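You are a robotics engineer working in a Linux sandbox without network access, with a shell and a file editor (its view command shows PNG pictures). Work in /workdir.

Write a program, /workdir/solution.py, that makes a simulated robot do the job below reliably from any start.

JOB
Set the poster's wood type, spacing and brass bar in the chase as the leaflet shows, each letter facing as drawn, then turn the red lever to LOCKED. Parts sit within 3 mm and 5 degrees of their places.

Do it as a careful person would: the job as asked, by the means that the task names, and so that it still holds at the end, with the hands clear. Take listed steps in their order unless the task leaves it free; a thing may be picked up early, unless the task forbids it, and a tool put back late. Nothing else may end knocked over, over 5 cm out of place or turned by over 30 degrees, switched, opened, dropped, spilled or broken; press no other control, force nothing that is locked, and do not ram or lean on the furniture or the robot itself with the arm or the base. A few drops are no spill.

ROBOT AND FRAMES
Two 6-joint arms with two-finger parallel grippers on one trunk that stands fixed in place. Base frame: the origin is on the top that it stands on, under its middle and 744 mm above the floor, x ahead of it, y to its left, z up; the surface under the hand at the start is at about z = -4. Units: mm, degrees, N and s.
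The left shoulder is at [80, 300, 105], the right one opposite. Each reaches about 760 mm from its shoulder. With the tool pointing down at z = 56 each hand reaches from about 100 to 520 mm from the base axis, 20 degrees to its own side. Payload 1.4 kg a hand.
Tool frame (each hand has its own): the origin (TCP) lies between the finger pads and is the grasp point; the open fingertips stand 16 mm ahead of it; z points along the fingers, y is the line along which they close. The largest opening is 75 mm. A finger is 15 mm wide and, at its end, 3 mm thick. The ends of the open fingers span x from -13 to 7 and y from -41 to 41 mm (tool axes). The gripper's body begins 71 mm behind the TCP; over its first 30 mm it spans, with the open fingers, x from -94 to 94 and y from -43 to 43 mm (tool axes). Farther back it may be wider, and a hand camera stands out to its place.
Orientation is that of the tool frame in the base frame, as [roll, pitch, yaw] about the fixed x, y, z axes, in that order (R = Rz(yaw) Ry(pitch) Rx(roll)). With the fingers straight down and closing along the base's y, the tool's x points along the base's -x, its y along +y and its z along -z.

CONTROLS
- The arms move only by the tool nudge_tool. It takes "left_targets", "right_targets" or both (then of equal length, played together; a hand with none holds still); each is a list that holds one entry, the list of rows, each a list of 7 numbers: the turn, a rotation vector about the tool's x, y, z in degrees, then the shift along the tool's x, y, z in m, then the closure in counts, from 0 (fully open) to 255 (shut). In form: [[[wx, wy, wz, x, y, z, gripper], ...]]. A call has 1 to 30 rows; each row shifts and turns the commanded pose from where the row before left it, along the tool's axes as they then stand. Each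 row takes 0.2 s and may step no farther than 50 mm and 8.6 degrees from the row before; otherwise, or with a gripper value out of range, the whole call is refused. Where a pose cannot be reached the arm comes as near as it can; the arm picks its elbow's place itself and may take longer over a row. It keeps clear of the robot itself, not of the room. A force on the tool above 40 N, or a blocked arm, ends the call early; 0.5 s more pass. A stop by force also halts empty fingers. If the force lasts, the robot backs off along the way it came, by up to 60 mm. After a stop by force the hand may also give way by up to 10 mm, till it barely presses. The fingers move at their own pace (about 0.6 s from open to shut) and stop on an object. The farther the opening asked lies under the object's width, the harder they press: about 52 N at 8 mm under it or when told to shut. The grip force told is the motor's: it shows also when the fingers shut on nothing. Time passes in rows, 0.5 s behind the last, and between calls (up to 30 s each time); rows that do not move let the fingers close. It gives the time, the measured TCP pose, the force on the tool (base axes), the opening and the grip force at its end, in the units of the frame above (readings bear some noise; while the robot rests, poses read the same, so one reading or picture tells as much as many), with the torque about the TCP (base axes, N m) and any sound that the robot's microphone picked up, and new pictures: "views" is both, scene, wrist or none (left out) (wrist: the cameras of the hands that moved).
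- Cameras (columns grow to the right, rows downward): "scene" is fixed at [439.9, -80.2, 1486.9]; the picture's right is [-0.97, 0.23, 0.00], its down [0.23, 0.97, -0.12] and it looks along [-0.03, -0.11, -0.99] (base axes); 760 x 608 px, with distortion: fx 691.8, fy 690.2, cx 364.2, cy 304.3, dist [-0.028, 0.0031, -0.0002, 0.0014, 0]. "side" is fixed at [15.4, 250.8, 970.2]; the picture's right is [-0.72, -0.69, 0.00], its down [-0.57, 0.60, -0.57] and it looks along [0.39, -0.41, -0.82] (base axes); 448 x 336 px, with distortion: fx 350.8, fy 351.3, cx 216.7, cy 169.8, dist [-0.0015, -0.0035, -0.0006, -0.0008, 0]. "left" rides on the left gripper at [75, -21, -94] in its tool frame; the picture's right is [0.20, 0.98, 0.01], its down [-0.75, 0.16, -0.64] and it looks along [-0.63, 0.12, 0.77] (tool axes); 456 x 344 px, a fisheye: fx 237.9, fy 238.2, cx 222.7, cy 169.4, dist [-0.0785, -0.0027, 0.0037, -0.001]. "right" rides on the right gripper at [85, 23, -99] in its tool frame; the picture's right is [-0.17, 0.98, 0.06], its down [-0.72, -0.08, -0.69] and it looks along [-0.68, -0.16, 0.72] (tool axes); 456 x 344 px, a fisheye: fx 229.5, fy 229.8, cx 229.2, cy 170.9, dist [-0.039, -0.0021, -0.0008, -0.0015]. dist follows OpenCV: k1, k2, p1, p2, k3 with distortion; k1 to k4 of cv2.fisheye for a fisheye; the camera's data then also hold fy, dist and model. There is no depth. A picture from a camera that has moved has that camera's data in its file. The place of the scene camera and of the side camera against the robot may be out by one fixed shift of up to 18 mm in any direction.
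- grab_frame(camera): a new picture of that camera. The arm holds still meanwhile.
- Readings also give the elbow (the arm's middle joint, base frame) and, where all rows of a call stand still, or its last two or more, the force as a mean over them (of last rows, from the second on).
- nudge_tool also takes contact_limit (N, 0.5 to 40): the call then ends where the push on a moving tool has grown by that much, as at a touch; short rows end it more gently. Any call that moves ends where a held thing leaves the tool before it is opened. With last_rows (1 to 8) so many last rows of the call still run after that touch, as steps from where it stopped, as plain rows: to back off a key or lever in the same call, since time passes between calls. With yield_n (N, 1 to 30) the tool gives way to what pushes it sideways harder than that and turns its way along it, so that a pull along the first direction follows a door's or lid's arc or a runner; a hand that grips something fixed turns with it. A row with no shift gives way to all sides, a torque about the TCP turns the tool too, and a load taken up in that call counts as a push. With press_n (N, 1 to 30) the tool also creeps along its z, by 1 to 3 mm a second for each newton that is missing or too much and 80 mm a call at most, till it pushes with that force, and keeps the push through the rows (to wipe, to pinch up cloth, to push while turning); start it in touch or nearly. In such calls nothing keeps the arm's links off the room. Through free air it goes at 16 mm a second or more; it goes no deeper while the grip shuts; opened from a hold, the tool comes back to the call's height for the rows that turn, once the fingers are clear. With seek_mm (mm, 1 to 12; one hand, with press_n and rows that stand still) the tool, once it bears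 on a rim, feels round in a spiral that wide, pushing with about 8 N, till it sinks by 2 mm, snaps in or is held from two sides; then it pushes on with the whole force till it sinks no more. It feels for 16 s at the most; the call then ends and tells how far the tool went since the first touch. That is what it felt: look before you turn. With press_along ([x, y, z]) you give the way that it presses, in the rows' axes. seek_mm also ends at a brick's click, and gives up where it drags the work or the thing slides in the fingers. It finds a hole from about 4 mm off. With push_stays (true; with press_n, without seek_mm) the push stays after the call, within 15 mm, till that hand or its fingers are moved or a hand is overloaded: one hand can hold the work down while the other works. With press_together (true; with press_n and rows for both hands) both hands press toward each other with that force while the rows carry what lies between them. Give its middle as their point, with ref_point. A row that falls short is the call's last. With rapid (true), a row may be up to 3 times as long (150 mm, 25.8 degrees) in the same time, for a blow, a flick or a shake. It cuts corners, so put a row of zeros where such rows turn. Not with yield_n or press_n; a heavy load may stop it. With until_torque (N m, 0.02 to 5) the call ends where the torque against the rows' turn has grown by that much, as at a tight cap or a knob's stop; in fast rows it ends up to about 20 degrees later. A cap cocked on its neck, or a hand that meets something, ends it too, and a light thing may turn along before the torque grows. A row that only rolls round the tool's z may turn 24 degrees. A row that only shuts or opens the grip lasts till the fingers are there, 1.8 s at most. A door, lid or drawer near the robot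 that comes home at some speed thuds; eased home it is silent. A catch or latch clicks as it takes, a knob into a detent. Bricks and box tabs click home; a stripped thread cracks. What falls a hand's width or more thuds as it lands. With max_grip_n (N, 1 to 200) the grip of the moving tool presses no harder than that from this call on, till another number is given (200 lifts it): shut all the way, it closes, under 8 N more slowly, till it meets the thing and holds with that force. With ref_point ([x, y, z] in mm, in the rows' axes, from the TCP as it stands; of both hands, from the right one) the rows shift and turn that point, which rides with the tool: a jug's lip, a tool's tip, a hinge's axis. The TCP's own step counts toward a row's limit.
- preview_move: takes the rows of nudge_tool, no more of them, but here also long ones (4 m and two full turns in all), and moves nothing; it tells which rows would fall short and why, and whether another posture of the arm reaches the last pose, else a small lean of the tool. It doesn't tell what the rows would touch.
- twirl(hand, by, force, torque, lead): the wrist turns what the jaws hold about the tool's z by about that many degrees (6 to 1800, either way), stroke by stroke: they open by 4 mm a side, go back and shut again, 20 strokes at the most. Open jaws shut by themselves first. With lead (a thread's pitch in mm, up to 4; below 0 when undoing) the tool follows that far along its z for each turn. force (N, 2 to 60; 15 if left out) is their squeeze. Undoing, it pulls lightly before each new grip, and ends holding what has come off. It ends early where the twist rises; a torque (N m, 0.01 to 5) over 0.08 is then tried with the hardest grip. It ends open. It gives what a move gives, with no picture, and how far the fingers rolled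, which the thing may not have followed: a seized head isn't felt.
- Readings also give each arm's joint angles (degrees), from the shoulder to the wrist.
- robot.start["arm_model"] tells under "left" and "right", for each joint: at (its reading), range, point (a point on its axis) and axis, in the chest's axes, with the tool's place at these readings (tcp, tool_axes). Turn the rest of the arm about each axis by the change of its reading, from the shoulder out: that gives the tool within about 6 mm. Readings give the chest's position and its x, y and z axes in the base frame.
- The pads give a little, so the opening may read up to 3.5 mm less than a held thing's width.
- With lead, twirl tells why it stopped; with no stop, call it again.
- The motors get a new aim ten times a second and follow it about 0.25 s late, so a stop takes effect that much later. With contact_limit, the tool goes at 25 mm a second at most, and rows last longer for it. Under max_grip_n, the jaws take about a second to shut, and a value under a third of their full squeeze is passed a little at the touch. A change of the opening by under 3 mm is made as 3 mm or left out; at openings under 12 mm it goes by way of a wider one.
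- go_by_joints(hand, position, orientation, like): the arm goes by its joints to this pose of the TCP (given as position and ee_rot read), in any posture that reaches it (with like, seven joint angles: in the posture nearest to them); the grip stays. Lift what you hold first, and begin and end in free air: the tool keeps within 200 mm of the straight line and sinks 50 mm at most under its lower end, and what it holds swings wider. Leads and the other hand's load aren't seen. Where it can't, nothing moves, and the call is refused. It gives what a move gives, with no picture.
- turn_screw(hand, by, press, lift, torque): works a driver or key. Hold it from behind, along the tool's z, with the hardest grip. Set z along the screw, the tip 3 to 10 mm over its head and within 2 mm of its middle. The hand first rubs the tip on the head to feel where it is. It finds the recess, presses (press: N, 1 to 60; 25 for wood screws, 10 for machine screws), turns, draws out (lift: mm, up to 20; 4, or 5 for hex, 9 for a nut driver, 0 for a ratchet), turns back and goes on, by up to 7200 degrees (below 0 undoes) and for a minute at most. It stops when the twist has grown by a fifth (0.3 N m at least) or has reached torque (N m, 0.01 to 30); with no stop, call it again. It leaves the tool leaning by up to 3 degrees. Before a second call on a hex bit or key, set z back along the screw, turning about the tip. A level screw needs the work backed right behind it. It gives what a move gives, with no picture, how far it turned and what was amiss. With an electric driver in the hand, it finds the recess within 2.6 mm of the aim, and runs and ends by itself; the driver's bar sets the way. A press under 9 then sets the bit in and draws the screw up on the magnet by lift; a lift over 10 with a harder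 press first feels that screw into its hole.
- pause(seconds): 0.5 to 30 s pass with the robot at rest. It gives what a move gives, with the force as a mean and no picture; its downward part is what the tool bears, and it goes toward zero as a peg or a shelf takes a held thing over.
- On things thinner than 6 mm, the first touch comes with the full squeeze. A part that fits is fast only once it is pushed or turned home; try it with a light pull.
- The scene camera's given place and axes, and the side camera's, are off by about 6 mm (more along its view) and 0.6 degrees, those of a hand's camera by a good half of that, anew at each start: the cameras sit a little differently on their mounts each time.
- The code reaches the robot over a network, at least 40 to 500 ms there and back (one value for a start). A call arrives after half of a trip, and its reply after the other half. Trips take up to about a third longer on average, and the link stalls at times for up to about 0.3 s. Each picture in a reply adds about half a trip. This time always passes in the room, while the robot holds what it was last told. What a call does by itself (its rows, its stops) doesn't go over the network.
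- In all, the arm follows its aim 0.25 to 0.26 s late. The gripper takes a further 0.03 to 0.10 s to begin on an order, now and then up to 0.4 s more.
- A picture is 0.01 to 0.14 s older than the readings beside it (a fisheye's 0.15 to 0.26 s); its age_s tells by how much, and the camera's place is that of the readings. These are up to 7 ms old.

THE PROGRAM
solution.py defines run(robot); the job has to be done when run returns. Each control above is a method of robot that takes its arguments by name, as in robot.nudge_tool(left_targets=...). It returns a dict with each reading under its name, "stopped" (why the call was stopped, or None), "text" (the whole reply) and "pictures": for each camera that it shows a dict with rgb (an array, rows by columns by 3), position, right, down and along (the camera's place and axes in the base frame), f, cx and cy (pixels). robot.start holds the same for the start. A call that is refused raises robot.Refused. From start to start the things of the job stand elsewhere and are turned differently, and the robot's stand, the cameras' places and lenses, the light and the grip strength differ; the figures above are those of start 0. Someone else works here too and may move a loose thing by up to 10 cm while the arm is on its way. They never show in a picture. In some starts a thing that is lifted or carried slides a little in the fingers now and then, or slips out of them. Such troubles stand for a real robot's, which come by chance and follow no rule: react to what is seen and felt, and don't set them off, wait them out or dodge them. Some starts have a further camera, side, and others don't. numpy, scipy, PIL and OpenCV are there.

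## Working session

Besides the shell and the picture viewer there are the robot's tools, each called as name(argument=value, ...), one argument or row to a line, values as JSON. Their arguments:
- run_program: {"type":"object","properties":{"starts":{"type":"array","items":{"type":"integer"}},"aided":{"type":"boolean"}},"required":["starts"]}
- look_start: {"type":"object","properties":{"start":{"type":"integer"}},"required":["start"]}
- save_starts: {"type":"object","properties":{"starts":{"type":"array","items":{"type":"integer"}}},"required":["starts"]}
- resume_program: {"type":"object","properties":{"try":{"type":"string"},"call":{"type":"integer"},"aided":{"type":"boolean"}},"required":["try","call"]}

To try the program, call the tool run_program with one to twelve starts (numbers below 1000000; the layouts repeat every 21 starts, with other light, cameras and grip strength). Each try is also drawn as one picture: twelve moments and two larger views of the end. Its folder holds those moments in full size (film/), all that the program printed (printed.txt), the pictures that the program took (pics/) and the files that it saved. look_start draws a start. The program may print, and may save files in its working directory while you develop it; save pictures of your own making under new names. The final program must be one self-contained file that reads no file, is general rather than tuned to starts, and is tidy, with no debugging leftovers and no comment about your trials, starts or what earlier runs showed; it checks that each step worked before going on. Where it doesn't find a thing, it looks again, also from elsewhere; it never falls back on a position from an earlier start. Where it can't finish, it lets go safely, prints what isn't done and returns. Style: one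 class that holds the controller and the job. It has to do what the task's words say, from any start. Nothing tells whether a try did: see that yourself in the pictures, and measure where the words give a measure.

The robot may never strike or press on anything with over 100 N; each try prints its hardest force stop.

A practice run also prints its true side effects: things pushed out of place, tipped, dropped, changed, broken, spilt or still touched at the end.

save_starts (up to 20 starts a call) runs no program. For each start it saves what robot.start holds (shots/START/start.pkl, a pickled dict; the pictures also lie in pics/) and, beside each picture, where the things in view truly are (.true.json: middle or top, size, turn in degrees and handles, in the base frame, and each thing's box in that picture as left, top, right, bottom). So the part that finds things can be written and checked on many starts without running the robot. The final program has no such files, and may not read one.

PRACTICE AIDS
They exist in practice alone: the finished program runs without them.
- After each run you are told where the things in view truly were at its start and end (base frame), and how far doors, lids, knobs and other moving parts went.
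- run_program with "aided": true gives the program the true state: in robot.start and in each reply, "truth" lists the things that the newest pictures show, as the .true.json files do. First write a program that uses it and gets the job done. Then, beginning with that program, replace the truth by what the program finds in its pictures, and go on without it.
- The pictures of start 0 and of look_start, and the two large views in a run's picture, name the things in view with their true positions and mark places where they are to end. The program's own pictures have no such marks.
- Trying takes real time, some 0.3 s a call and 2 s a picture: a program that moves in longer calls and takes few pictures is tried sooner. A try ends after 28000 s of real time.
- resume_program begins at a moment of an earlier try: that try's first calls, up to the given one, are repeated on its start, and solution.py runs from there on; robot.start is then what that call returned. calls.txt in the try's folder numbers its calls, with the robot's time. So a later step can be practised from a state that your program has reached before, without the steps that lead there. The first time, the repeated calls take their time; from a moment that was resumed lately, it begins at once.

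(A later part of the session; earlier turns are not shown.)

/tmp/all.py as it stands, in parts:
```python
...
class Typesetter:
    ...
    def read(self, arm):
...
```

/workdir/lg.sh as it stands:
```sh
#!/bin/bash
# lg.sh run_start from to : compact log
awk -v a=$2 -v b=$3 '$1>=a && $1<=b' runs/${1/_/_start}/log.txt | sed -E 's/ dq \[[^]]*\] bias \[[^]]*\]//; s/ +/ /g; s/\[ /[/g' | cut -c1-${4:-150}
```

run_program(
  starts=[21,22,4,10,6,26,27,31],
)

```text
start 21: the program ran to its end; ended at 2149 s after 1163 calls; force stops 0; side effects: fm stick is still touched; picture: runs/019_start21/film.png
truly, at the start (base frame, mm): poster letter p middle [569.0, -585.0, 8.0], turned -178.0 degrees; poster letter r middle [349.0, 126.0, 8.0], turned -49.0 degrees; poster letter i middle [199.0, -48.0, 8.0], turned 46.0 degrees; poster letter n middle [587.0, -511.0, 8.0], turned -57.0 degrees; poster letter t middle [326.0, -387.0, 8.0], turned 172.0 degrees; narrow spacing block middle [466.0, 90.0, 4.0], turned 88.0 degrees; reglet strip middle [376.0, -614.0, 4.0], turned -130.0 degrees; poster letter f middle [301.0, 171.0, 8.0], turned 124.0 degrees; poster letter a middle [303.0, -45.0, 8.0], turned -178.0 degrees; poster letter i middle [141.0, -281.0, 8.0], turned -63.0 degrees; poster letter r middle [128.0, -483.0, 8.0], turned 111.0 degrees; wide spacing block middle [126.0, -18.0, 4.0], turned 0.0 degrees; reglet strip middle [380.0, -496.0, 4.0], turned 178.0 degrees; poster letter m middle [264.0, -391.0, 8.0], turned -76.0 degrees; poster letter a middle [220.0, -712.0, 8.0], turned 159.0 degrees; poster letter y middle [222.0, 56.0, 8.0], turned -136.0 degrees
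truly, at the end (base frame, mm): poster letter p middle [463.0, -294.0, 14.0], turned -84.0 degrees; poster letter r middle [395.0, -220.0, 14.0], turned -84.0 degrees; poster letter i middle [457.0, -239.0, 14.0], turned -84.0 degrees; poster letter n middle [454.0, -213.0, 14.0], turned 96.0 degrees; poster letter t middle [451.0, -180.0, 14.0], turned -84.0 degrees; narrow spacing block middle [448.0, -155.0, 9.0], turned -84.0 degrees; reglet strip middle [367.0, -237.0, 9.0], turned 96.0 degrees; poster letter f middle [404.0, -302.0, 14.0], turned -84.0 degrees; poster letter a middle [401.0, -271.0, 14.0], turned -84.0 degrees; poster letter i middle [398.0, -244.0, 14.0], turned 96.0 degrees; poster letter r middle [460.0, -263.0, 14.0], turned -84.0 degrees; wide spacing block middle [391.0, -177.0, 9.0], turned 96.0 degrees; reglet strip middle [426.0, -230.0, 9.0], turned -84.0 degrees; poster letter m middle [344.0, -298.0, 14.0], turned -84.0 degrees; poster letter a middle [339.0, -257.0, 14.0], turned -84.0 degrees; poster letter y middle [336.0, -221.0, 14.0], turned -84.0 degrees
Stopped: a pose is out of the right arm's reach. Not set: bar. The lever is not locked.

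start 22: the program ran to its end; ended at 1210 s after 868 calls; force stops 0; side effects: none; picture: runs/019_start22/film.png
truly, at the start (base frame, mm): poster letter p middle [390.0, -94.0, 2.0], turned -100.0 degrees; poster letter r middle [336.0, 200.0, 2.0], turned -78.0 degrees; poster letter i middle [455.0, -106.0, 2.0], turned -17.0 degrees; poster letter n middle [426.0, -559.0, 2.0], turned -166.0 degrees; poster letter t middle [226.0, 179.0, 2.0], turned 156.0 degrees; narrow spacing block middle [37.0, -127.0, -2.0], turned 74.0 degrees; reglet strip middle [337.0, 129.0, -2.0], turned 18.0 degrees; poster letter f middle [294.0, -486.0, 2.0], turned -144.0 degrees; poster letter a middle [192.0, 63.0, 2.0], turned 22.0 degrees; poster letter i middle [122.0, -379.0, 2.0], turned -128.0 degrees; poster letter r middle [323.0, -416.0, 2.0], turned -86.0 degrees; wide spacing block middle [221.0, -669.0, -2.0], turned 135.0 degrees; reglet strip middle [246.0, -589.0, -2.0], turned -4.0 degrees; poster letter m middle [412.0, -441.0, 2.0], turned -65.0 degrees; poster letter a middle [420.0, -379.0, 2.0], turned -87.0 degrees; poster letter y middle [332.0, -43.0, 2.0], turned -29.0 degrees
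truly, at the end (base frame, mm): poster letter p middle [389.0, -287.0, 7.0], turned -87.0 degrees; poster letter r middle [388.0, -258.0, 7.0], turned -87.0 degrees; poster letter i middle [387.0, -236.0, 7.0], turned 93.0 degrees; poster letter n middle [386.0, -213.0, 7.0], turned 93.0 degrees; poster letter t middle [384.0, -182.0, 7.0], turned -87.0 degrees; narrow spacing block middle [383.0, -159.0, 3.0], turned -87.0 degrees; reglet strip middle [359.0, -227.0, 3.0], turned -87.0 degrees; poster letter f middle [335.0, -291.0, 7.0], turned -87.0 degrees; poster letter a middle [279.0, -247.0, 7.0], turned -87.0 degrees; poster letter i middle [333.0, -238.0, 7.0], turned 93.0 degrees; poster letter r middle [332.0, -216.0, 7.0], turned -87.0 degrees; wide spacing block middle [330.0, -177.0, 3.0], turned -87.0 degrees; reglet strip middle [305.0, -230.0, 3.0], turned 93.0 degrees; poster letter m middle [281.0, -284.0, 7.0], turned -87.0 degrees; poster letter a middle [334.0, -262.0, 7.0], turned -87.0 degrees; poster letter y middle [277.0, -214.0, 7.0], turned -87.0 degrees

start 4: the program ran to its end; ended at 1239 s after 897 calls; force stops 0; side effects: none; picture: runs/019_start4/film.png
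truly, at the start (base frame, mm): poster letter p middle [184.0, -107.0, 2.0], turned 44.0 degrees; poster letter r middle [120.0, -447.0, 2.0], turned 87.0 degrees; poster letter i middle [151.0, 105.0, 2.0], turned -137.0 degrees; poster letter n middle [301.0, -719.0, 2.0], turned -141.0 degrees; poster letter t middle [372.0, 59.0, 2.0], turned -180.0 degrees; narrow spacing block middle [164.0, -518.0, -2.0], turned -164.0 degrees; reglet strip middle [450.0, -62.0, -2.0], turned -98.0 degrees; poster letter f middle [117.0, -217.0, 2.0], turned -23.0 degrees; poster letter a middle [240.0, -461.0, 2.0], turned 80.0 degrees; poster letter i middle [367.0, 169.0, 2.0], turned -130.0 degrees; poster letter r middle [275.0, -110.0, 2.0], turned 44.0 degrees; wide spacing block middle [132.0, -598.0, -2.0], turned 34.0 degrees; reglet strip middle [353.0, -492.0, -2.0], turned 3.0 degrees; poster letter m middle [348.0, -436.0, 2.0], turned 16.0 degrees; poster letter a middle [127.0, -364.0, 2.0], turned 22.0 degrees; poster letter y middle [260.0, -396.0, 2.0], turned -80.0 degrees
truly, at the end (base frame, mm): poster letter p middle [414.0, -320.0, 7.0], turned -87.0 degrees; poster letter r middle [413.0, -293.0, 7.0], turned -87.0 degrees; poster letter i middle [412.0, -272.0, 7.0], turned 93.0 degrees; poster letter n middle [411.0, -249.0, 7.0], turned 93.0 degrees; poster letter t middle [409.0, -221.0, 7.0], turned -87.0 degrees; narrow spacing block middle [408.0, -199.0, 3.0], turned 93.0 degrees; reglet strip middle [335.0, -266.0, 3.0], turned 93.0 degrees; poster letter f middle [363.0, -324.0, 7.0], turned -87.0 degrees; poster letter a middle [362.0, -297.0, 7.0], turned -87.0 degrees; poster letter i middle [361.0, -274.0, 7.0], turned 93.0 degrees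; poster letter r middle [360.0, -253.0, 7.0], turned -87.0 degrees; wide spacing block middle [358.0, -216.0, 3.0], turned -87.0 degrees; reglet strip middle [386.0, -263.0, 3.0], turned -87.0 degrees; poster letter m middle [311.0, -318.0, 7.0], turned -87.0 degrees; poster letter a middle [310.0, -282.0, 7.0], turned -87.0 degrees; poster letter y middle [308.0, -251.0, 7.0], turned -87.0 degrees

start 10: the program ran to its end; ended at 1349 s after 818 calls; force stops 0; side effects: none; picture: runs/019_start10/film.png
truly, at the start (base frame, mm): poster letter p middle [325.0, -252.0, 5.0], turned -179.0 degrees; poster letter r middle [392.0, 475.0, 5.0], turned -51.0 degrees; poster letter i middle [391.0, -55.0, 5.0], turned 111.0 degrees; poster letter n middle [143.0, 276.0, 5.0], turned -123.0 degrees; poster letter t middle [270.0, 500.0, 5.0], turned -144.0 degrees; narrow spacing block middle [320.0, -40.0, 1.0], turned -180.0 degrees; reglet strip middle [197.0, -91.0, 1.0], turned 114.0 degrees; poster letter f middle [461.0, 586.0, 5.0], turned -49.0 degrees; poster letter a middle [373.0, -121.0, 5.0], turned -163.0 degrees; poster letter i middle [494.0, 324.0, 5.0], turned -3.0 degrees; poster letter r middle [296.0, 378.0, 5.0], turned -140.0 degrees; wide spacing block middle [432.0, 62.0, 1.0], turned 141.0 degrees; reglet strip middle [85.0, 100.0, 1.0], turned 1.0 degrees; poster letter m middle [138.0, -130.0, 5.0], turned 138.0 degrees; poster letter a middle [366.0, 397.0, 5.0], turned 106.0 degrees; poster letter y middle [79.0, -76.0, 5.0], turned -27.0 degrees
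truly, at the end (base frame, mm): poster letter p middle [405.0, 144.0, 10.0], turned -95.0 degrees; poster letter r middle [356.0, 224.0, 10.0], turned -95.0 degrees; poster letter i middle [409.0, 196.0, 10.0], turned -95.0 degrees; poster letter n middle [411.0, 220.0, 10.0], turned 85.0 degrees; poster letter t middle [414.0, 251.0, 10.0], turned -95.0 degrees; narrow spacing block middle [416.0, 274.0, 6.0], turned 85.0 degrees; reglet strip middle [327.0, 213.0, 6.0], turned -95.0 degrees; poster letter f middle [349.0, 146.0, 10.0], turned -95.0 degrees; poster letter a middle [298.0, 200.0, 10.0], turned -95.0 degrees; poster letter i middle [354.0, 201.0, 10.0], turned -95.0 degrees; poster letter r middle [407.0, 173.0, 10.0], turned -95.0 degrees; wide spacing block middle [359.0, 263.0, 6.0], turned -95.0 degrees; reglet strip middle [382.0, 208.0, 6.0], turned -95.0 degrees; poster letter m middle [294.0, 161.0, 10.0], turned -95.0 degrees; poster letter a middle [352.0, 176.0, 10.0], turned -95.0 degrees; poster letter y middle [301.0, 234.0, 10.0], turned -95.0 degrees

start 6: the program ran to its end; ended at 1406 s after 911 calls; force stops 0; side effects: none; picture: runs/019_start6/film.png
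truly, at the start (base frame, mm): poster letter p middle [100.0, 172.0, 10.0], turned 147.0 degrees; poster letter r middle [273.0, 59.0, 10.0], turned 38.0 degrees; poster letter i middle [210.0, -317.0, 10.0], turned -29.0 degrees; poster letter n middle [258.0, -555.0, 10.0], turned 43.0 degrees; poster letter t middle [103.0, 98.0, 10.0], turned 53.0 degrees; narrow spacing block middle [123.0, -123.0, 5.0], turned -176.0 degrees; reglet strip middle [423.0, 98.0, 5.0], turned -87.0 degrees; poster letter f middle [359.0, -310.0, 10.0], turned -79.0 degrees; poster letter a middle [402.0, 233.0, 10.0], turned 170.0 degrees; poster letter i middle [94.0, -67.0, 10.0], turned -56.0 degrees; poster letter r middle [296.0, -386.0, 10.0], turned 150.0 degrees; wide spacing block middle [203.0, 245.0, 5.0], turned -108.0 degrees; reglet strip middle [144.0, -571.0, 5.0], turned -86.0 degrees; poster letter m middle [155.0, -297.0, 10.0], turned -3.0 degrees; poster letter a middle [318.0, -522.0, 10.0], turned 148.0 degrees; poster letter y middle [345.0, 4.0, 10.0], turned 88.0 degrees
truly, at the end (base frame, mm): poster letter p middle [422.0, -229.0, 15.0], turned -91.0 degrees; poster letter r middle [423.0, -198.0, 15.0], turned -91.0 degrees; poster letter i middle [423.0, -174.0, 15.0], turned 89.0 degrees; poster letter n middle [424.0, -147.0, 15.0], turned -91.0 degrees; poster letter t middle [424.0, -114.0, 15.0], turned -91.0 degrees; narrow spacing block middle [425.0, -89.0, 11.0], turned -91.0 degrees; reglet strip middle [394.0, -162.0, 11.0], turned 89.0 degrees; poster letter f middle [363.0, -229.0, 15.0], turned -91.0 degrees; poster letter a middle [304.0, -177.0, 15.0], turned -91.0 degrees; poster letter i middle [364.0, -171.0, 15.0], turned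 -91.0 degrees; poster letter r middle [364.0, -147.0, 15.0], turned -91.0 degrees; wide spacing block middle [365.0, -105.0, 11.0], turned -91.0 degrees; reglet strip middle [334.0, -160.0, 11.0], turned 89.0 degrees; poster letter m middle [303.0, -218.0, 15.0], turned -91.0 degrees; poster letter a middle [363.0, -198.0, 15.0], turned -91.0 degrees; poster letter y middle [305.0, -141.0, 15.0], turned -91.0 degrees

start 26: the program ran to its end; ended at 2009 s after 1561 calls; force stops 0; side effects: none; picture: runs/019_start26/film.png
truly, at the start (base frame, mm): poster letter p middle [96.0, -7.0, 11.0], turned 169.0 degrees; poster letter r middle [491.0, -328.0, 11.0], turned 8.0 degrees; poster letter i middle [396.0, -188.0, 11.0], turned -10.0 degrees; poster letter n middle [326.0, -281.0, 11.0], turned 63.0 degrees; poster letter t middle [267.0, -251.0, 11.0], turned 164.0 degrees; narrow spacing block middle [333.0, -196.0, 7.0], turned -168.0 degrees; reglet strip middle [267.0, -496.0, 7.0], turned -61.0 degrees; poster letter f middle [370.0, 145.0, 11.0], turned 136.0 degrees; poster letter a middle [397.0, -325.0, 11.0], turned -65.0 degrees; poster letter i middle [184.0, 66.0, 11.0], turned 150.0 degrees; poster letter r middle [220.0, 246.0, 11.0], turned 46.0 degrees; wide spacing block middle [210.0, 168.0, 7.0], turned 178.0 degrees; reglet strip middle [340.0, -479.0, 7.0], turned 96.0 degrees; poster letter m middle [314.0, -339.0, 11.0], turned 47.0 degrees; poster letter a middle [191.0, 332.0, 11.0], turned -161.0 degrees; poster letter y middle [37.0, 132.0, 11.0], turned -148.0 degrees
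truly, at the end (base frame, mm): poster letter p middle [423.0, -99.0, 16.0], turned -79.0 degrees; poster letter r middle [357.0, -37.0, 16.0], turned -79.0 degrees; poster letter i middle [414.0, -50.0, 16.0], turned 101.0 degrees; poster letter n middle [409.0, -26.0, 16.0], turned 101.0 degrees; poster letter t middle [404.0, 3.0, 16.0], turned -79.0 degrees; narrow spacing block middle [399.0, 26.0, 12.0], turned -79.0 degrees; reglet strip middle [333.0, -54.0, 12.0], turned 101.0 degrees; poster letter f middle [371.0, -110.0, 16.0], turned -79.0 degrees; poster letter a middle [365.0, -82.0, 16.0], turned -79.0 degrees; poster letter i middle [361.0, -58.0, 16.0], turned -79.0 degrees; poster letter r middle [418.0, -71.0, 16.0], turned -79.0 degrees; wide spacing block middle [350.0, 0.0, 12.0], turned 101.0 degrees; reglet strip middle [386.0, -44.0, 12.0], turned -79.0 degrees; poster letter m middle [316.0, -112.0, 16.0], turned -79.0 degrees; poster letter a middle [309.0, -75.0, 16.0], turned -79.0 degrees; poster letter y middle [303.0, -43.0, 16.0], turned -79.0 degrees

start 27: the program ran to its end; ended at 1393 s after 827 calls; force stops 0; side effects: fm stick is still touched; picture: runs/019_start27/film.png
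truly, at the start (base frame, mm): poster letter p middle [100.0, 172.0, 10.0], turned 147.0 degrees; poster letter r middle [273.0, 59.0, 10.0], turned 38.0 degrees; poster letter i middle [210.0, -317.0, 10.0], turned -29.0 degrees; poster letter n middle [258.0, -555.0, 10.0], turned 43.0 degrees; poster letter t middle [103.0, 98.0, 10.0], turned 53.0 degrees; narrow spacing block middle [123.0, -123.0, 5.0], turned -176.0 degrees; reglet strip middle [423.0, 98.0, 5.0], turned -87.0 degrees; poster letter f middle [359.0, -310.0, 10.0], turned -79.0 degrees; poster letter a middle [402.0, 233.0, 10.0], turned 170.0 degrees; poster letter i middle [94.0, -67.0, 10.0], turned -56.0 degrees; poster letter r middle [296.0, -386.0, 10.0], turned 150.0 degrees; wide spacing block middle [203.0, 245.0, 5.0], turned -108.0 degrees; reglet strip middle [144.0, -571.0, 5.0], turned -86.0 degrees; poster letter m middle [155.0, -297.0, 10.0], turned -3.0 degrees; poster letter a middle [318.0, -522.0, 10.0], turned 148.0 degrees; poster letter y middle [345.0, 4.0, 10.0], turned 88.0 degrees
truly, at the end (base frame, mm): poster letter p middle [422.0, -229.0, 15.0], turned -91.0 degrees; poster letter r middle [423.0, -198.0, 15.0], turned -91.0 degrees; poster letter i middle [423.0, -174.0, 15.0], turned 89.0 degrees; poster letter n middle [424.0, -147.0, 15.0], turned -91.0 degrees; poster letter t middle [424.0, -114.0, 15.0], turned -91.0 degrees; narrow spacing block middle [425.0, -89.0, 11.0], turned 89.0 degrees; reglet strip middle [394.0, -161.0, 11.0], turned 89.0 degrees; poster letter f middle [362.0, -229.0, 15.0], turned -91.0 degrees; poster letter a middle [304.0, -177.0, 15.0], turned -91.0 degrees; poster letter i middle [364.0, -171.0, 15.0], turned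 -91.0 degrees; poster letter r middle [364.0, -147.0, 15.0], turned -91.0 degrees; wide spacing block middle [365.0, -105.0, 11.0], turned 89.0 degrees; reglet strip middle [334.0, -160.0, 11.0], turned 89.0 degrees; poster letter m middle [303.0, -218.0, 15.0], turned -91.0 degrees; poster letter a middle [363.0, -198.0, 15.0], turned -91.0 degrees; poster letter y middle [305.0, -141.0, 15.0], turned -91.0 degrees
Stopped: a pose is out of the right arm's reach. Not set: bar. The lever is not locked.

start 31: the program ran to its end; ended at 600 s after 542 calls; force stops 0; side effects: fm n1 is still touched; picture: runs/019_start31/film.png
truly, at the start (base frame, mm): poster letter p middle [325.0, -252.0, 5.0], turned -179.0 degrees; poster letter r middle [392.0, 475.0, 5.0], turned -51.0 degrees; poster letter i middle [391.0, -55.0, 5.0], turned 111.0 degrees; poster letter n middle [143.0, 276.0, 5.0], turned -123.0 degrees; poster letter t middle [270.0, 500.0, 5.0], turned -144.0 degrees; narrow spacing block middle [320.0, -40.0, 1.0], turned -180.0 degrees; reglet strip middle [197.0, -91.0, 1.0], turned 114.0 degrees; poster letter f middle [461.0, 586.0, 5.0], turned -49.0 degrees; poster letter a middle [373.0, -121.0, 5.0], turned -163.0 degrees; poster letter i middle [494.0, 324.0, 5.0], turned -3.0 degrees; poster letter r middle [296.0, 378.0, 5.0], turned -140.0 degrees; wide spacing block middle [432.0, 62.0, 1.0], turned 141.0 degrees; reglet strip middle [85.0, 100.0, 1.0], turned 1.0 degrees; poster letter m middle [138.0, -130.0, 5.0], turned 138.0 degrees; poster letter a middle [366.0, 397.0, 5.0], turned 106.0 degrees; poster letter y middle [79.0, -76.0, 5.0], turned -27.0 degrees
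truly, at the end (base frame, mm): poster letter p middle [325.0, -252.0, 5.0], turned -179.0 degrees; poster letter r middle [392.0, 475.0, 5.0], turned -51.0 degrees; poster letter i middle [391.0, -55.0, 5.0], turned 111.0 degrees; poster letter n middle [249.0, 46.0, 28.0], turned 175.0 degrees; poster letter t middle [403.0, 252.0, 10.0], turned -95.0 degrees; narrow spacing block middle [404.0, 275.0, 6.0], turned 85.0 degrees; reglet strip middle [197.0, -91.0, 1.0], turned 114.0 degrees; poster letter f middle [461.0, 586.0, 5.0], turned -49.0 degrees; poster letter a middle [373.0, -121.0, 5.0], turned -163.0 degrees; poster letter i middle [494.0, 324.0, 5.0], turned -3.0 degrees; poster letter r middle [296.0, 378.0, 5.0], turned -140.0 degrees; wide spacing block middle [432.0, 62.0, 1.0], turned 141.0 degrees; reglet strip middle [85.0, 100.0, 1.0], turned 1.0 degrees; poster letter m middle [138.0, -130.0, 5.0], turned 138.0 degrees; poster letter a middle [366.0, 397.0, 5.0], turned 106.0 degrees; poster letter y middle [79.0, -76.0, 5.0], turned -27.0 degrees
Stopped: something is in the left hand's way. Not set: narrow, T, N, I, R, P, reglet, F, A, I, R, wide, reglet, 9, narrow, Y, A, M, bar. The lever is not locked.
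```

```bash
cd /workdir; cat > sm.py <<'E'
import sys,glob,re
for r in sorted(glob.glob('/workdir/runs/'+sys.argv[1]+'*')):
    if len(sys.argv)>2 and r.split('start')[1] not in sys.argv[2:]: continue
    try: L=open(r+'/log.txt').read().split('\n')
    except: continue
    print('==',r[14:],L[-2],'| picks',sum(' LOAD' in l for l in L))
    last=''; prev=None; n=0
    for l in L:
        l=re.sub(r' +',' ',l)
        if 'PLAN' in l: last=re.sub(r'array\(.*?\), ','',l.split('PLAN')[1]).replace("'",'').split(' t ')[0][:80]
        if 'SHOVE' in l or 'DRAG' in l and 'None' not in l: print('  ',l[:130])
        if 'TROUBLE' in l or 'Error' in l:
            k=l.split(' ',1)[1]
            n=n+1 if k==prev else 0; prev=k
            if n<2: print('  ',l[:150].replace('TROUBLE','!'),'<',last)
E
python3 sm.py 019
```

```text
== 019_start10 818 time 1568 in calls 1261 sim 1348.5 | picks 21
   99 DRAG N (-175.9 45.5 6.2 y61.4 t0.0) ('left', 0, -12, -20, '(-175.9 105.5 6.2 y61.4 t0.0)') 8.2s
   101 ! the left arm fell short <  N (-175.9 45.5 6.2 y61.4 t0.0) None 0.8s
   112 DRAG N (-175.9 45.5 6.2 y61.4 t0.0) ('left', 0, -24, -28, '(-175.9 -14.5 6.2 y61.4 t0.0)') 10.9s
   235 ! the I does not lie as it seemed to <  I (167.2 124.2 6.2 y3.3 t0.0) (left, 0, 0, 10, 1.0, False) 0.2s
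   436 ! the I does not lie as it seemed to <  I (167.4 124.0 6.2 y3.1 t0.0) (left, 0, 0, 10, 1.0, False) 0.2s
== 019_start21 1163 time 2241 in calls 1658 sim 2148.8 | picks 21
   111 DRAG N (201.2 -294.8 6.6 y116.2 t0.0) ('right', 3, -12, 36, '(141.2 -279.8 6.6 y116.2 t0.0)') 1.5s
   127 ! the N does not lie as it seemed to <  N (140.7 -275.4 6.6 y116.4 t0.0) (right, 2, 0, 20, 2.8, False) 0.2s
   214 ! the P is not in its place <  P (172.2 -366.5 6.6 y176.5 t0.0) (right, 2, 0, 36, 6.8, False) 0.3s
   380 ! the P is nowhere to be seen <  P (172.2 -366.5 6.6 y176.5 t0.0) (right, 2, 0, 36, 6.8, False) 0.3s
   524 ! the P is nowhere to be seen <  P (172.2 -366.5 6.6 y176.5 t0.0) (right, 2, 0, 36, 6.8, False) 0.3s
   830 SHOVE I (-215.0 -20.7 6.6 y111.3 t0.0) ('right', array([ 76. , 14.9 , -58.41]), '(-219.8 5.9 14.0 y80.4 t20.1)', array([ 16.32
   1151 ! a pose is out of the right arm's reach <  bar (128.9 278.0 2.1 y64.0 t0.0) (right, 0, 0, 10, 2.3, False) 0.3s
   1152 ! a pose is out of the right arm's reach <  bar (128.9 278.0 2.1 y64.0 t0.0) (right, 0, 0, 10, 2.3, False) 0.3s
== 019_start22 868 time 1417 in calls 1166 sim 1210.1 | picks 23
   319 ! the A does not lie as it seemed to <  A (29.9 -190.0 6.0 y-88.9 t0.0) (right, 0, 0, 0, 0.0, False) 0.3s
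== 019_start26 1561 time 2093 in calls 1767 sim 2008.4 | picks 27
   457 DRAG F (76.2 184.0 5.9 y129.1 t0.0) ('left', 1, 0, 0, '(31.2 184.0 5.9 y129.1 t0.0)') 1.4s
   496 ! stopped in row 6 (right hand): the held thing left the tool; the commanded pose is now the measured one <  F (-2.2 -175.8 5.9 y-0.1 t0.0) (right, 0, 0, 0, 0.0, False) 0.2s
   565 ! the I does not go down <  I (-115.4 128.9 5.9 y143.6 t0.0) (right, 0, 0, 0, 0.0, False) 2.3s
   646 ! stopped in row 7 (left hand): the held thing left the tool; the commanded pose is now the measured one <  wide (-76.7 225.5 1.9 y171.2 t0.0) (left, 2, 0, 0, 0.0, False) 10.0s
   1064 ! the Y does not go down <  Y (-251.7 210.4 5.9 y-154.7 t0.0) (left, 0, 0, 10, 1.0, False) 9.5s
== 019_start27 827 time 1544 in calls 1295 sim 1392.5 | picks 25
   481 ! something is in the left hand's way <  wide (-124.9 398.5 2.1 y70.5 t0.0) (left, 0, 0, 20, 2.8, False) 34.0s
   520 ! the wide does not go down <  wide (-71.3 175.6 2.1 y0.2 t0.0) (right, 0, 0, 0, 0.0, False) 0.4s
   815 ! a pose is out of the right arm's reach <  bar (164.1 -303.0 2.1 y142.8 t0.0) (right, 2, 0, 10, 1.8, False) 0.1s
   816 ! a pose is out of the right arm's reach <  bar (164.1 -303.0 2.1 y142.8 t0.0) (right, 2, 0, 10, 1.8, False) 0.1s
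== 019_start31 542 time 732 in calls 511 sim 599.5 | picks 10
   107 DRAG N (-175.3 45.7 6.2 y61.2 t0.0) ('left', 0, -12, -33, '(-175.3 -14.3 6.2 y61.2 t0.0)') 11.4s
   109 ! the left arm fell short <  N (-175.3 45.7 6.2 y61.2 t0.0) None 2.6s
   120 DRAG N (-175.3 45.7 6.2 y61.2 t0.0) ('left', 0, -24, -28, '(-175.3 -14.3 6.2 y61.2 t0.0)') 11.9s
   222 ! the N does not lie as it seemed to <  N (-176.7 -12.9 6.2 y61.5 t0.0) (left, 3, 0, -20, 2.8, (-50.0 -175.0 6.2 y-0.0 
   234 ! the left arm fell short <  N (-184.3 -18.6 6.2 y36.7 t0.0) (left, 0, 0, -28, 4.7, False) 7.5s
   293 ! the right arm fell short <  N (-184.3 -18.6 6.2 y36.7 t0.0) (right, 1, 0, 36, 6.8, (-50.0 -175.0 6.2 y-0.0 
   303 SHOVE N (-185.7 -17.6 6.2 y36.5 t0.0) ('left', array([ 80.26, -114.42, -62.69]), '(-186.6 26.4 13.2 y43.4 t34.8)', array([ 11.
   452 ! something is in the left hand's way <  N (-198.1 -59.2 6.2 y52.9 t0.0) (left, 3, 0, 0, 0.0, (-50.0 -175.0 6.2 y-0.0 t0
   463 ! something is in the left hand's way <  N (-198.1 -59.2 6.2 y52.9 t0.0) (left, 3, 0, 0, 0.0, (-50.0 -175.0 6.2 y-0.0 t0
== 019_start4 897 time 1458 in calls 1191 sim 1238.8 | picks 20
   140 ! the R does not lie as it seemed to <  R (-43.0 154.2 5.7 y43.4 t0.0) (right, 0, 0, 0, 0.0, False) 0.3s
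   331 DRAG F (-203.0 52.4 5.7 y-22.5 t0.0) ('right', 0, 12, -28, '(-173.0 112.4 5.7 y-22.5 t0.0)') 20.3s
   335 ! the right arm fell short <  F (-203.0 52.4 5.7 y-22.5 t0.0) None 16.4s
   419 DRAG F (-203.0 52.4 5.7 y-24.2 t0.0) ('right', 0, 24, -20, '(-173.0 112.4 5.7 y-24.2 t0.0)') 30.3s
   535 ! stopped in row 4 (right hand): the held thing left the tool; the commanded pose is now the measured one <  wide (-198.0 -328.6 1.8 y34.1 t0.0) (right, 0, 0, 0, 0.0, False) 1.0s
   751 SHOVE A (-197.2 -94.9 5.7 y19.9 t0.0) ('right', array([ 69.48, -58.72, -60.26]), '(-201.2 -55.4 13.6 y48.9 t36.4)', array([ 18
== 019_start6 911 time 1625 in calls 1391 sim 1405.5 | picks 26
   493 ! the wide does not go down <  wide (-124.8 399.2 2.1 y70.1 t0.0) (left, 0, 0, 20, 2.8, False) 26.6s
   679 ! the Y does not go down <  Y (-1.8 -175.6 6.6 y59.7 t0.0) (right, 2, 0, 0, 0.0, False) 0.3s
```

```bash
cd /workdir && ./lg.sh 019_21 1138 1153 190; echo; ./lg.sh 019_27 806 816 190; grep "^1151 \|^1150 " runs/019_start21/log.txt | head -2 | cut -c1-250
```

```text
1138 mv r 2 (-47.9 -59.5 57.4 y-90.1 t0.2) [-0.05 -0.19 -0.21] e122 w 74.9 [-0.2, 0.0, -1.5] 
1140 mv r 9 (22.6 -22.7 72.0 y-30.2 t0.2) [0.16 0.29 -0.46] e95 w 74.9 [-2.9, -0.6, -0.9] 
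1141 mv r 2 T (22.7 -22.4 72.0 y-30.2 t0.2) [0.11 0.09 -0.01] e95 w 74.9 [-1.8, -1.1, -0.8] 
1141 look 202 right
1141 edges chase_edges 107 0.97 [-0.2 -0.18 0.28] [-0.17 -0.04 0.06]
1141 refit 9 [0.01 -0.07 -0.65] [-0.18 -0.7 -2.56] mis 0.42 hue 0.15 shown 0.84 BAD
1141 refit narrow [3.03 -3.05 -0. ] [0. -0. -0.74] mis 0.04 hue 0.00 shown 0.16 BAD
1141 refit Y [0.86 -1.31 0.88] [-3.09 0.32 -0.94] mis 0.05 hue 0.04 shown 0.97 ok
1141 refit A [1.23 -0.55 -1.48] [-1.35 1.01 -0.32] mis 0.06 hue 0.05 shown 0.90 ok
1141 refit M [0.42 1.1 -1.29] [-0.65 0.61 -0.22] mis 0.10 hue 0.11 shown 0.78 ok
1141 PLAN bar (128.9 278.0 2.1 y64.0 t0.0) ('right', 0, 0, 10, '2.3', array([-33.13, 0. , 20.84]), False) 0.3s t 2125.5
1143 mv r 15 (112.9 245.2 60.4 y63.7 t10.1) [-0.26 -0.04 1.54] e32 w 30.2 [-2.7, -2.2, -1.1] 
1144 mv r 2 T (112.4 245.9 60.5 y63.8 t10.1) [-0.5 0.75 0.09] e32 w 30.2 [-4.8, -3.0, -1.1] 
1144 look 203 right
1144 refit bar [11.06 4.19 -25.48] [0.15 -1.6 -0.36] mis 2.49 hue 2.93 shown 1.00 BAD
1144 take_in 1 gone new
1144 INSPECT bar (128.9 278.0 2.1 y63.8 t0.0) fix [-7.67 -1.83 -2.28]
1145 mv r 4 (110.1 248.9 36.0 y64.3 t10.3) [-1.13 1. 1.2 ] e35 w 30.2 [2.5, 2.1, 0.9] 
1146 mv r 1 (112.3 245.4 35.1 y64.1 t9.9) [-0.46 -0.28 0.2 ] e34 w 30.2 [-6.5, -4.6, -1.6] 
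1147 mv r 3 (112.4 245.5 13.9 y63.8 t9.5) [-0.61 0.23 -2.98] e40 w 30.2 [2.4, 2.4, 0.3] 
1148 mv r 1 (112.0 245.2 14.1 y63.9 t9.5) [-0.92 -0.29 -2.78] e40 w 30.2 [2.5, 4.1, 1.3] 
1149 mv r 1 (111.5 244.8 14.1 y63.9 t9.5) [-1.3 -0.82 -2.78] e41 w 30.2 [-1.5, 0.0, -1.3] 
1150 mv r 1 (114.3 246.9 18.0 y63.9 t10.4) [1.38 1.45 1.14] e40 w 30.2 [-3.7, -2.6, -1.4] 
1151 mv r 3 T (114.3 247.6 19.5 y63.9 t10.7) [0.04 0.71 1.47] e40 w 13.5 [1.6, 2.3, 0.1] 
1151 TROUBLE a pose is out of the right arm's reach
1152 mv r 1 T (114.3 247.4 19.8 y63.9 t10.7) [-0.79 0.87 0.29] e40 w 13.5 [1.1, -0.2, -0.4] 
1152 TROUBLE a pose is out of the right arm's reach
1153 mv r 1 T (114.3 247.5 20.3 y63.9 t10.7) [0. 0.1 0.5] e40 w 13.5 [4.4, 3.5, 0.5] 
1153 TROUBLE a pose is out of the right arm's reach

806 mv r 2 T (21.1 24.4 72.6 y30.3 t0.2) [0.21 -0.21 0. ] e84 w 74.8 [-2.5, -0.1, -0.3] 
806 look 86 right
806 edges chase_edges 105 1.00 [-0.78 -0.23 -0.22] [-0.04 0.11 -0. ]
806 refit 9 [1.61 -0.51 -0.7 ] [-0.92 -1.26 2.08] mis 0.14 hue 0.09 shown 0.77 ok
806 refit narrow [4.2 -0.57 -0.02] [0.02 0. 0.38] mis 0.11 hue 0.00 shown 0.26 BAD
806 refit Y [1.7 -0.74 -0.66] [-1.44 -0.03 -0.04] mis 0.05 hue 0.03 shown 0.88 ok
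806 refit A [1.25 -0.68 -0.62] [-1.74 0.71 0.09] mis 0.10 hue 0.09 shown 0.96 ok
806 refit M [1.22 1.49 -2.32] [-0.33 1.32 -0.03] mis 0.09 hue 0.08 shown 0.91 ok
806 PLAN bar (164.1 -303.0 2.1 y142.8 t0.0) ('right', 2, 0, 10, '1.8', array([23.01, 0. , 10.94]), False) 0.1s t 1364.0
808 mv r 20 (178.3 -317.8 59.1 y-37.4 t9.8) [-2.29 -2.24 0.18] e33 w 29.9 [-7.2, 2.8, -3.0] 
809 mv r 2 T (178.3 -317.8 59.1 y-37.4 t9.8) [0. 0. 0.] e33 w 29.9 [-4.8, 1.8, -1.9] 
809 look 87 right
809 refit bar [2.8 -0.17 -18.62] [-0.38 -0.27 4.22] mis 0.53 hue 0.52 shown 1.00 BAD
809 take_in 1 gone new
809 INSPECT bar (164.1 -303.0 2.1 y142.3 t0.0) fix [-5.62 11.1 2.14]
810 mv r 4 (180.5 -313.5 34.5 y-37.6 t9.9) [-0.06 2.15 -0.39] e35 w 29.9 [-1.9, 0.7, 0.4] 
811 mv r 3 (182.0 -314.2 19.0 y-37.7 t10.1) [1.69 2. 2.12] e40 w 29.9 [6.5, -1.7, 3.1] 
812 mv r 1 (182.4 -314.1 18.9 y-37.7 t10.5) [1.93 1.69 2.03] e41 w 29.9 [6.2, -1.9, 2.6] 
813 mv r 1 (181.9 -314.2 18.9 y-37.6 t10.3) [1.18 0.86 2.07] e41 w 29.9 [-7.0, 4.8, -0.4] 
814 mv r 1 (181.4 -315.9 18.8 y-37.7 t10.3) [0.94 -0.29 1.97] e41 w 29.9 [-5.8, 4.1, 0.5] 
815 mv r 3 T (181.3 -316.2 18.8 y-37.7 t10.3) [-0.1 -0.21 -0. ] e41 w 13.4 [-3.2, 1.9, 0.8] 
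815 TROUBLE a pose is out of the right arm's reach
816 mv r 1 T (181.9 -316.0 18.9 y-37.8 t10.4) [0.99 1.16 0.04] e41 w 13.4 [2.7, -1.1, 0.9] 
816 TROUBLE a pose is out of the right arm's reach
1150       mv r 1  (114.3 246.9 18.0 y63.9 t10.4) [1.38 1.45 1.14] dq [ 0.02  0.11 -0.47 -0.07 -0.07 -0.  ] bias [] e40 w 30.2 [-3.7, -2.6, -1.4] 
1151       mv r 3 T (114.3 247.6 19.5 y63.9 t10.7) [0.04 0.71 1.47] dq [-0.07  0.01 -0.36  0.21 -0.42 -0.06] bias [] e40 w 13.5 [1.6, 2.3, 0.1] 
```

```bash
cd /workdir && ./lg.sh 019_26 552 565 150; echo; ./lg.sh 019_6 480 493 150; echo; ./lg.sh 019_6 666 674 150
```

```text
552 mv r 7 (-3.0 -12.6 67.6 y90.6 t0.4) [0.32 1.43 -0.49] e87 w 40.1 [-1.1, 0.8, 0.5] 
553 mv r 2 T (-2.7 -12.9 67.6 y90.6 t0.4) [0.36 -0.34 0.01] e87 w 40.1 [-0.4, 0.1, 0.7] 
553 look 53 right
553 edges chase_edges 169 0.99 [-1.11 0.47 0.35] [0.03 -0.07 0.02]
553 LOAD I [-1.46 0.45 -2.26] [0.01 1.63 -0.26] mis 0.03 hue 0.05 shown 0.89 ok w -0.8
554 mv r 5 (26.0 0.9 60.9 y89.9 t0.4) [-0.62 -0.15 0.76] e78 w 40.1 [-1.4, -0.9, -1.2] 
555 mv r 4 (25.7 0.7 35.0 y89.9 t0.1) [-0.95 -0.3 4.9 ] e83 w 37.1 [-1.4, -0.1, 6.4] 
556 mv r 1 (26.0 0.4 35.0 y89.9 t0.2) [-0.75 -0.43 4.91] e83 w 37.1 [-0.5, -0.1, 5.7] 
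557 mv r 1 (25.9 0.6 34.9 y89.9 t0.2) [-0.63 -0.49 4.81] e83 w 37.1 [-0.7, 0.4, 5.7] 
558 mv r 1 (25.9 0.6 34.8 y89.9 t0.2) [-0.82 -0.36 4.71] e83 w 37.1 [0.6, 0.5, 4.3] 
559 mv r 1 (26.0 0.4 34.7 y89.8 t0.2) [-0.77 -0.32 4.61] e83 w 37.1 [-1.5, -1.0, 6.1] 
560 mv r 7 T (26.0 0.7 34.3 y89.8 t0.2) [-0.68 -0.35 12.21] e83 w 37.1 [1.0, 1.9, 12.1] 
561 mv r 3 T (26.0 1.1 35.3 y89.9 t0.2) [-0.38 -0.25 2.2 ] e83 w 37.1 [0.4, 0.6, 1.5] 
562 mv r 6 T (26.6 0.2 34.2 y90.6 t0.2) [-1.39 1.05 12.09] e83 w 37.1 [-1.4, -0.3, 11.1] 
563 mv r 3 T (27.0 1.8 36.6 y90.3 t0.5) [0.34 0.77 3.51] e83 w 37.1 [-2.5, -2.8, -0.8] 
564 mv r 6 T (28.4 2.6 34.5 y88.4 t1.1) [2.09 1.14 12.43] e83 w 37.1 [0.8, 0.7, 9.7] 
565 mv r 3 T (28.1 2.9 35.7 y89.7 t0.9) [1.34 2.16 2.6 ] e83 w 37.1 [-0.3, -0.1, 1.6] 
565 TROUBLE the I does not go down

480 mv l 1 (28.7 64.7 43.9 y-89.7 t20.0) [-1.19 1.31 5.29] e58 w 44.9 [-1.9, 2.0, 4.0] 
481 mv l 1 (28.8 64.6 43.9 y-89.7 t20.0) [-0.89 1.43 5.3 ] e58 w 44.9 [-1.1, 2.8, 3.0] 
482 mv l 1 (28.8 64.6 43.9 y-89.7 t20.0) [-0.85 1.47 5.3 ] e58 w 44.9 [-0.9, 1.3, 3.3] 
483 mv l 1 (28.5 64.5 43.7 y-89.9 t20.1) [-0.74 1.68 5.14] e58 w 44.9 [-3.2, 3.1, 3.5] 
484 mv l 5 T (29.0 63.9 43.9 y-89.9 t20.3) [-0.62 0.7 8.31] e58 w 44.9 [1.1, -2.0, 6.9] 
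485 mv l 3 T (28.5 59.8 31.2 y-90.0 t19.8) [2.54 12.18 -8.55] e56 w 44.9 [-4.6, 8.8, -1.7] 
486 mv l 9 T (28.1 60.3 27.4 y-90.1 t19.7) [1.13 8.76 7.26] e58 w 44.9 [1.8, 1.1, 6.3] 
487 mv l 6 T (28.7 61.9 29.3 y-90.4 t19.9) [1.18 0.28 -9.2 ] e59 w 44.9 [0.8, -3.8, -1.3] 
488 mv l 3 T (27.2 59.7 29.5 y-88.7 t19.9) [1.22 12.05 -10.29] e58 w 44.9 [-3.1, 6.7, -1.5] 
489 mv l 9 T (26.6 60.5 27.5 y-88.5 t20.3) [-0.29 8.9 7.27] e61 w 44.9 [1.8, 0.4, 9.1] 
490 mv l 6 T (27.8 62.4 31.7 y-90.0 t20.0) [0.22 0.76 -6.81] e60 w 44.9 [-2.5, 0.7, -2.3] 
491 mv l 3 T (26.8 60.3 32.1 y-91.6 t19.6) [0.64 12.71 -7.59] e57 w 44.9 [-3.7, 7.6, -1.3] 
492 mv l 9 T (26.8 60.4 27.1 y-91.6 t19.7) [-0.27 8.88 6.95] e58 w 44.9 [1.1, -0.1, 9.3] 
493 mv l 6 T (28.1 61.4 31.4 y-90.9 t20.0) [0.56 -0.2 -7.11] e59 w 44.9 [-1.9, 1.9, -2.4] 
493 TROUBLE the wide does not go down

666 mv r 4 (-28.9 0.2 34.7 y89.9 t0.1) [0.75 -1.1 3.97] e114 w 44.7 [0.4, 0.9, 5.6] 
667 mv r 1 (-29.0 0.3 34.7 y89.9 t0.5) [0.32 -0.46 3.88] e114 w 44.7 [1.1, 0.7, 4.2] 
668 mv r 1 (-29.2 0.6 34.5 y90.0 t0.4) [0.62 -0.96 3.79] e114 w 44.7 [1.1, 0.2, 6.0] 
669 mv r 1 (-29.2 0.6 34.4 y89.9 t0.4) [0.07 -0.03 3.64] e114 w 44.7 [0.4, 0.0, 6.6] 
670 mv r 1 (-29.2 0.6 34.3 y89.9 t0.4) [0.52 -0.82 3.58] e114 w 44.7 [0.3, 1.0, 7.5] 
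671 mv r 10 T (-28.8 18.3 33.6 y90.1 t0.3) [1.89 -12.04 2.23] e111 w 44.7 [-1.3, -4.7, 3.2] 
672 mv r 4 T (-28.7 17.8 33.2 y90.0 t0.7) [1.53 -7.53 9.18] e112 w 44.7 [1.1, 0.0, 13.6] 
673 mv r 6 T (-28.1 8.6 35.1 y90.3 t1.7) [2.35 6.09 1.37] e114 w 44.7 [1.2, 3.0, 3.7] 
674 mv r 9 T (-29.1 17.9 33.6 y91.4 t0.2) [0.96 -11.53 2.15] e112 w 44.7 [-1.2, -4.4, 3.9] 
```

```bash
cd /workdir && ./lg.sh 019_6 464 479 150 | grep -v "edges\|take_in"; echo;  ./lg.sh 019_6 655 665 150| grep -v "edges\|take_in"; echo; grep -h "LOAD \(wide\|narrow\)" runs/019*/log.txt | sed -E 's/ +/ /g' | cut -c1-100
```

```text
464 mv l 27 (-122.8 399.4 61.3 y70.1 t19.8) [2.69 2.35 1.87] e136 w 61.8 [0.9, 0.4, 1.2] 
465 mv l 2 T (-123.5 399.3 60.8 y70.1 t19.8) [-0.71 -0.11 -0.51] e136 w 61.8 [0.7, 0.3, 0.9] 
465 look 53 left
465 refit wide [4.43 5.83 -2.83] [0.02 -0.27 3.76] mis 0.16 hue 0.00 shown 1.00 ok
465 INSPECT wide (-124.8 399.2 2.1 y73.9 t0.0) fix [3.98 -5.91 2.62]
466 mv l 4 (-126.7 396.7 33.4 y73.9 t20.2) [-1.09 0.35 -1.96] e142 w 61.8 [0.5, 0.9, 0.7] 
467 mv l 3 (-126.9 397.2 15.4 y74.0 t20.2) [-1.34 0.87 -1.95] e145 w 61.8 [0.1, 0.6, 0.6] 
468 mv l 1 (-123.8 395.3 18.3 y73.9 t19.9) [1.91 -0.73 0.88] e145 w 61.8 [1.2, 0.3, -0.4] 
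469 mv l 1 (-126.3 396.7 16.4 y74.1 t20.1) [-0.76 0.42 -1.02] e145 w 61.8 [-0.2, 0.3, 0.4] 
470 mv l 3 T (-126.5 396.8 16.1 y74.1 t20.1) [-0.2 0. -0.31] e145 w 44.9 [-1.0, 0.6, 0.8] 
471 mv l 6 (-127.2 396.8 63.6 y73.9 t20.1) [-0.51 0.42 -0.59] e136 w 44.9 [-0.4, -0.9, -2.7] 
473 mv l 23 (-73.8 68.3 61.7 y-89.4 t19.1) [-0.44 4.17 -2.33] e78 w 44.9 [-1.6, 2.9, -2.0] 
474 mv l 2 T (-73.9 68.3 61.7 y-89.4 t19.2) [0. 0. 0.01] e79 w 44.9 [-1.8, 3.1, -1.8] 
474 look 54 left
474 LOAD wide [-0.35 -0.01 0.29] [0.01 -1.91 -0. ] mis 0.32 hue 0.00 shown 0.67 BAD w -0.6
475 mv l 13 (27.4 61.9 52.6 y-90.4 t19.4) [-0.32 0.18 -3.26] e54 w 44.9 [-1.0, 0.2, -0.4] 
476 mv l 1 (28.5 61.8 53.1 y-90.3 t19.7) [-1.12 -1.36 -2.9 ] e54 w 44.9 [0.4, -2.1, -0.2] 
477 mv l 1 (28.8 62.7 52.1 y-90.2 t19.6) [-0.83 -0.42 -3.87] e54 w 44.9 [3.4, -5.4, -0.8] 
478 mv l 1 (29.0 64.1 52.6 y-90.1 t19.6) [-0.66 0.96 -3.42] e55 w 44.9 [3.4, -2.7, 0.1] 
479 mv l 2 (28.6 64.7 44.4 y-90.1 t20.0) [-1.05 1.57 5.81] e58 w 44.9 [0.4, -0.9, 1.3] 

655 mv r 2 T (-1.5 -174.5 63.1 y-119.9 t0.1) [0. -0.1 -0.3] e120 w 62.6 [0.0, 0.4, 1.2] 
655 look 72 right
655 refit Y [3.29 -2.18 4.64] [-0.79 -0.8 1.07] mis 0.03 hue 0.03 shown 1.00 ok
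655 INSPECT Y (1.9 -173.8 6.6 y60.8 t0.0) fix [1.86 0.97 -0.89]
656 mv r 3 (2.1 -174.3 40.0 y-119.3 t0.1) [0.48 -0.06 0.47] e122 w 62.6 [0.4, 0.2, 1.0] 
657 mv r 3 (1.5 -174.5 22.3 y-119.3 t0.1) [-0.07 -0.31 0.8 ] e125 w 62.6 [-0.1, -0.2, 1.3] 
658 mv r 3 T (1.3 -174.5 21.9 y-119.2 t0.3) [-0.21 0.09 -0.46] e125 w 44.7 [0.2, -0.2, 2.1] 
659 mv r 6 (0.0 -174.2 69.9 y-119.3 t0.3) [-1.22 0.8 -0.03] e118 w 44.7 [-0.2, 0.2, -2.0] 
662 mv r 48 (-73.2 -45.3 67.9 y89.4 t0.2) [0.9 -0.5 -1.9] e120 w 44.7 [1.6, 0.5, 2.1] 
663 mv r 2 T (-73.8 -45.9 67.2 y89.4 t0.3) [-0.57 -0.74 -0.63] e121 w 44.7 [1.3, -0.3, 0.6] 
663 look 73 right
663 LOAD Y [-0.37 0.4 -0.15] [-0.32 0.76 -0.57] mis 0.10 hue 0.08 shown 0.91 ok w -0.8
664 mv r 8 (-28.8 -0.9 61.3 y89.8 t0.3) [0.56 -1.71 -0.46] e110 w 44.7 [-2.5, -1.4, -1.4] 
665 mv r 1 (-30.1 0.5 60.7 y89.9 t0.3) [-0.58 -0.53 -1.12] e110 w 44.7 [-2.0, -1.5, -1.1] 

68 LOAD narrow [ 0.01 -0.03 -0.29] [ 0.01 -1.98 -0.02] mis 0.07 hue 0.00 shown 0.61 ok w -0.9
518 LOAD wide [-1.45 -0.48 0.01] [ 0. 0.51 -0.02] mis 0.01 hue 1.33 shown 0.67 BAD w -0.7
629 LOAD narrow [ 1.06 0.01 -0.26] [ 0.01 -1.94 -0.03] mis 0.06 hue 0.00 shown 0.61 ok w -0.9
68 LOAD narrow [-1.06 -0.02 0.15] [-0.04 4.05 0.02] mis 0.05 hue 2.00 shown 0.61 BAD w -0.7
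86 LOAD narrow [-0.4 0.01 -0.01] [ 0. -0.61 -0.01] mis 0.07 hue 0.00 shown 0.66 ok w -0.4
928 LOAD wide [ 0.28 -0.3 -0.54] [-0. -1.32 -0. ] mis 0.25 hue 0.00 shown 0.69 ok w -0.4
1038 LOAD narrow [ 0.53 -0. -0.01] [-0. -0.81 0. ] mis 0.30 hue 0.00 shown 0.54 BAD w -0.7
76 LOAD narrow [8.26 0.03 0.01] [ 0.01 -2.12 0. ] mis 0.04 hue 0.00 shown 0.66 ok w -0.7
418 LOAD wide [-1.56 0.46 0.41] [0. 2.5 0.07] mis 0.02 hue 1.33 shown 0.65 BAD w -0.5
576 LOAD narrow [0.18 0. 0. ] [ 0. -0.44 -0. ] mis 0.09 hue 0.00 shown 0.60 ok w -0.8
68 LOAD narrow [-1.64 0.18 -1.94] [0.03 2.51 0.02] mis 0.05 hue 0.50 shown 0.66 BAD w -0.8
666 LOAD wide [-0.61 -0.04 -0.27] [-0.01 -2.86 0.01] mis 0.16 hue 0.00 shown 0.65 ok w -0.4
1014 LOAD narrow [ 0.21 0.01 -0.09] [-0.01 -2.01 0.01] mis 0.15 hue 0.00 shown 0.48 ok w -0.8
67 LOAD narrow [ 3.03 -0.02 -0.1 ] [-0.01 -0.97 0.02] mis 0.06 hue 0.00 shown 0.60 ok w -0.7
476 LOAD wide [ 1.52 0.32 -1.55] [ 0.06 -5.15 -0.07] mis 0.03 hue 0.00 shown 0.72 ok w -0.3
485 LOAD wide [ 1.33 0.25 -1.16] [-0.01 -4.16 -0.03] mis 0.03 hue 0.00 shown 0.73 ok w -0.3
507 LOAD wide [-3.02 0.25 0.25] [-0. 1.42 0. ] mis 0.02 hue 1.33 shown 0.66 BAD w -0.3
526 LOAD wide [-3.3 -0.18 -0.12] [ 0. -2.59 -0.01] mis 0.06 hue 0.00 shown 0.68 ok w -0.3
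541 LOAD wide [-1.14 0.22 0.03] [ 0.01 -0.13 0. ] mis 0.02 hue 1.33 shown 0.67 BAD w -0.3
648 LOAD narrow [-1.06 0.01 -0.8 ] [0.01 2.62 0.01] mis 0.03 hue 2.00 shown 0.60 BAD w -0.7
62 LOAD narrow [ 0.19 -0. -0.44] [-0.02 -2.08 0.01] mis 0.06 hue 0.00 shown 0.61 ok w -0.9
67 LOAD narrow [ 0.07 0.01 -0.05] [-0. -1.75 -0. ] mis 0.06 hue 0.00 shown 0.55 ok w -0.9
554 LOAD wide [ 0.58 -0.24 -0.02] [ 0.01 -0.61 0. ] mis 0.15 hue 0.00 shown 0.65 ok w -0.7
663 LOAD narrow [ 0.16 0.01 -0.1 ] [-0. 2.16 -0.02] mis 0.04 hue 2.00 shown 0.55 BAD w -0.9
70 LOAD narrow [-1.4 0.01 -0.08] [0.01 2.14 0. ] mis 0.04 hue 2.00 shown 0.66 BAD w -0.8
474 LOAD wide [-0.35 -0.01 0.29] [ 0.01 -1.91 -0. ] mis 0.32 hue 0.00 shown 0.67 BAD w -0.6
499 LOAD wide [-0.07 0.27 -0.13] [-0. -1.78 -0.01] mis 0.07 hue 1.33 shown 0.67 BAD w -0.6
516 LOAD wide [0.62 0.24 0.11] [ 0. 0.34 -0. ] mis 0.01 hue 1.33 shown 0.66 BAD w -0.6
628 LOAD narrow [-0.3 -0. -0.16] [0. 1.67 0. ] mis 0.02 hue 2.00 shown 0.66 BAD w -0.6
```

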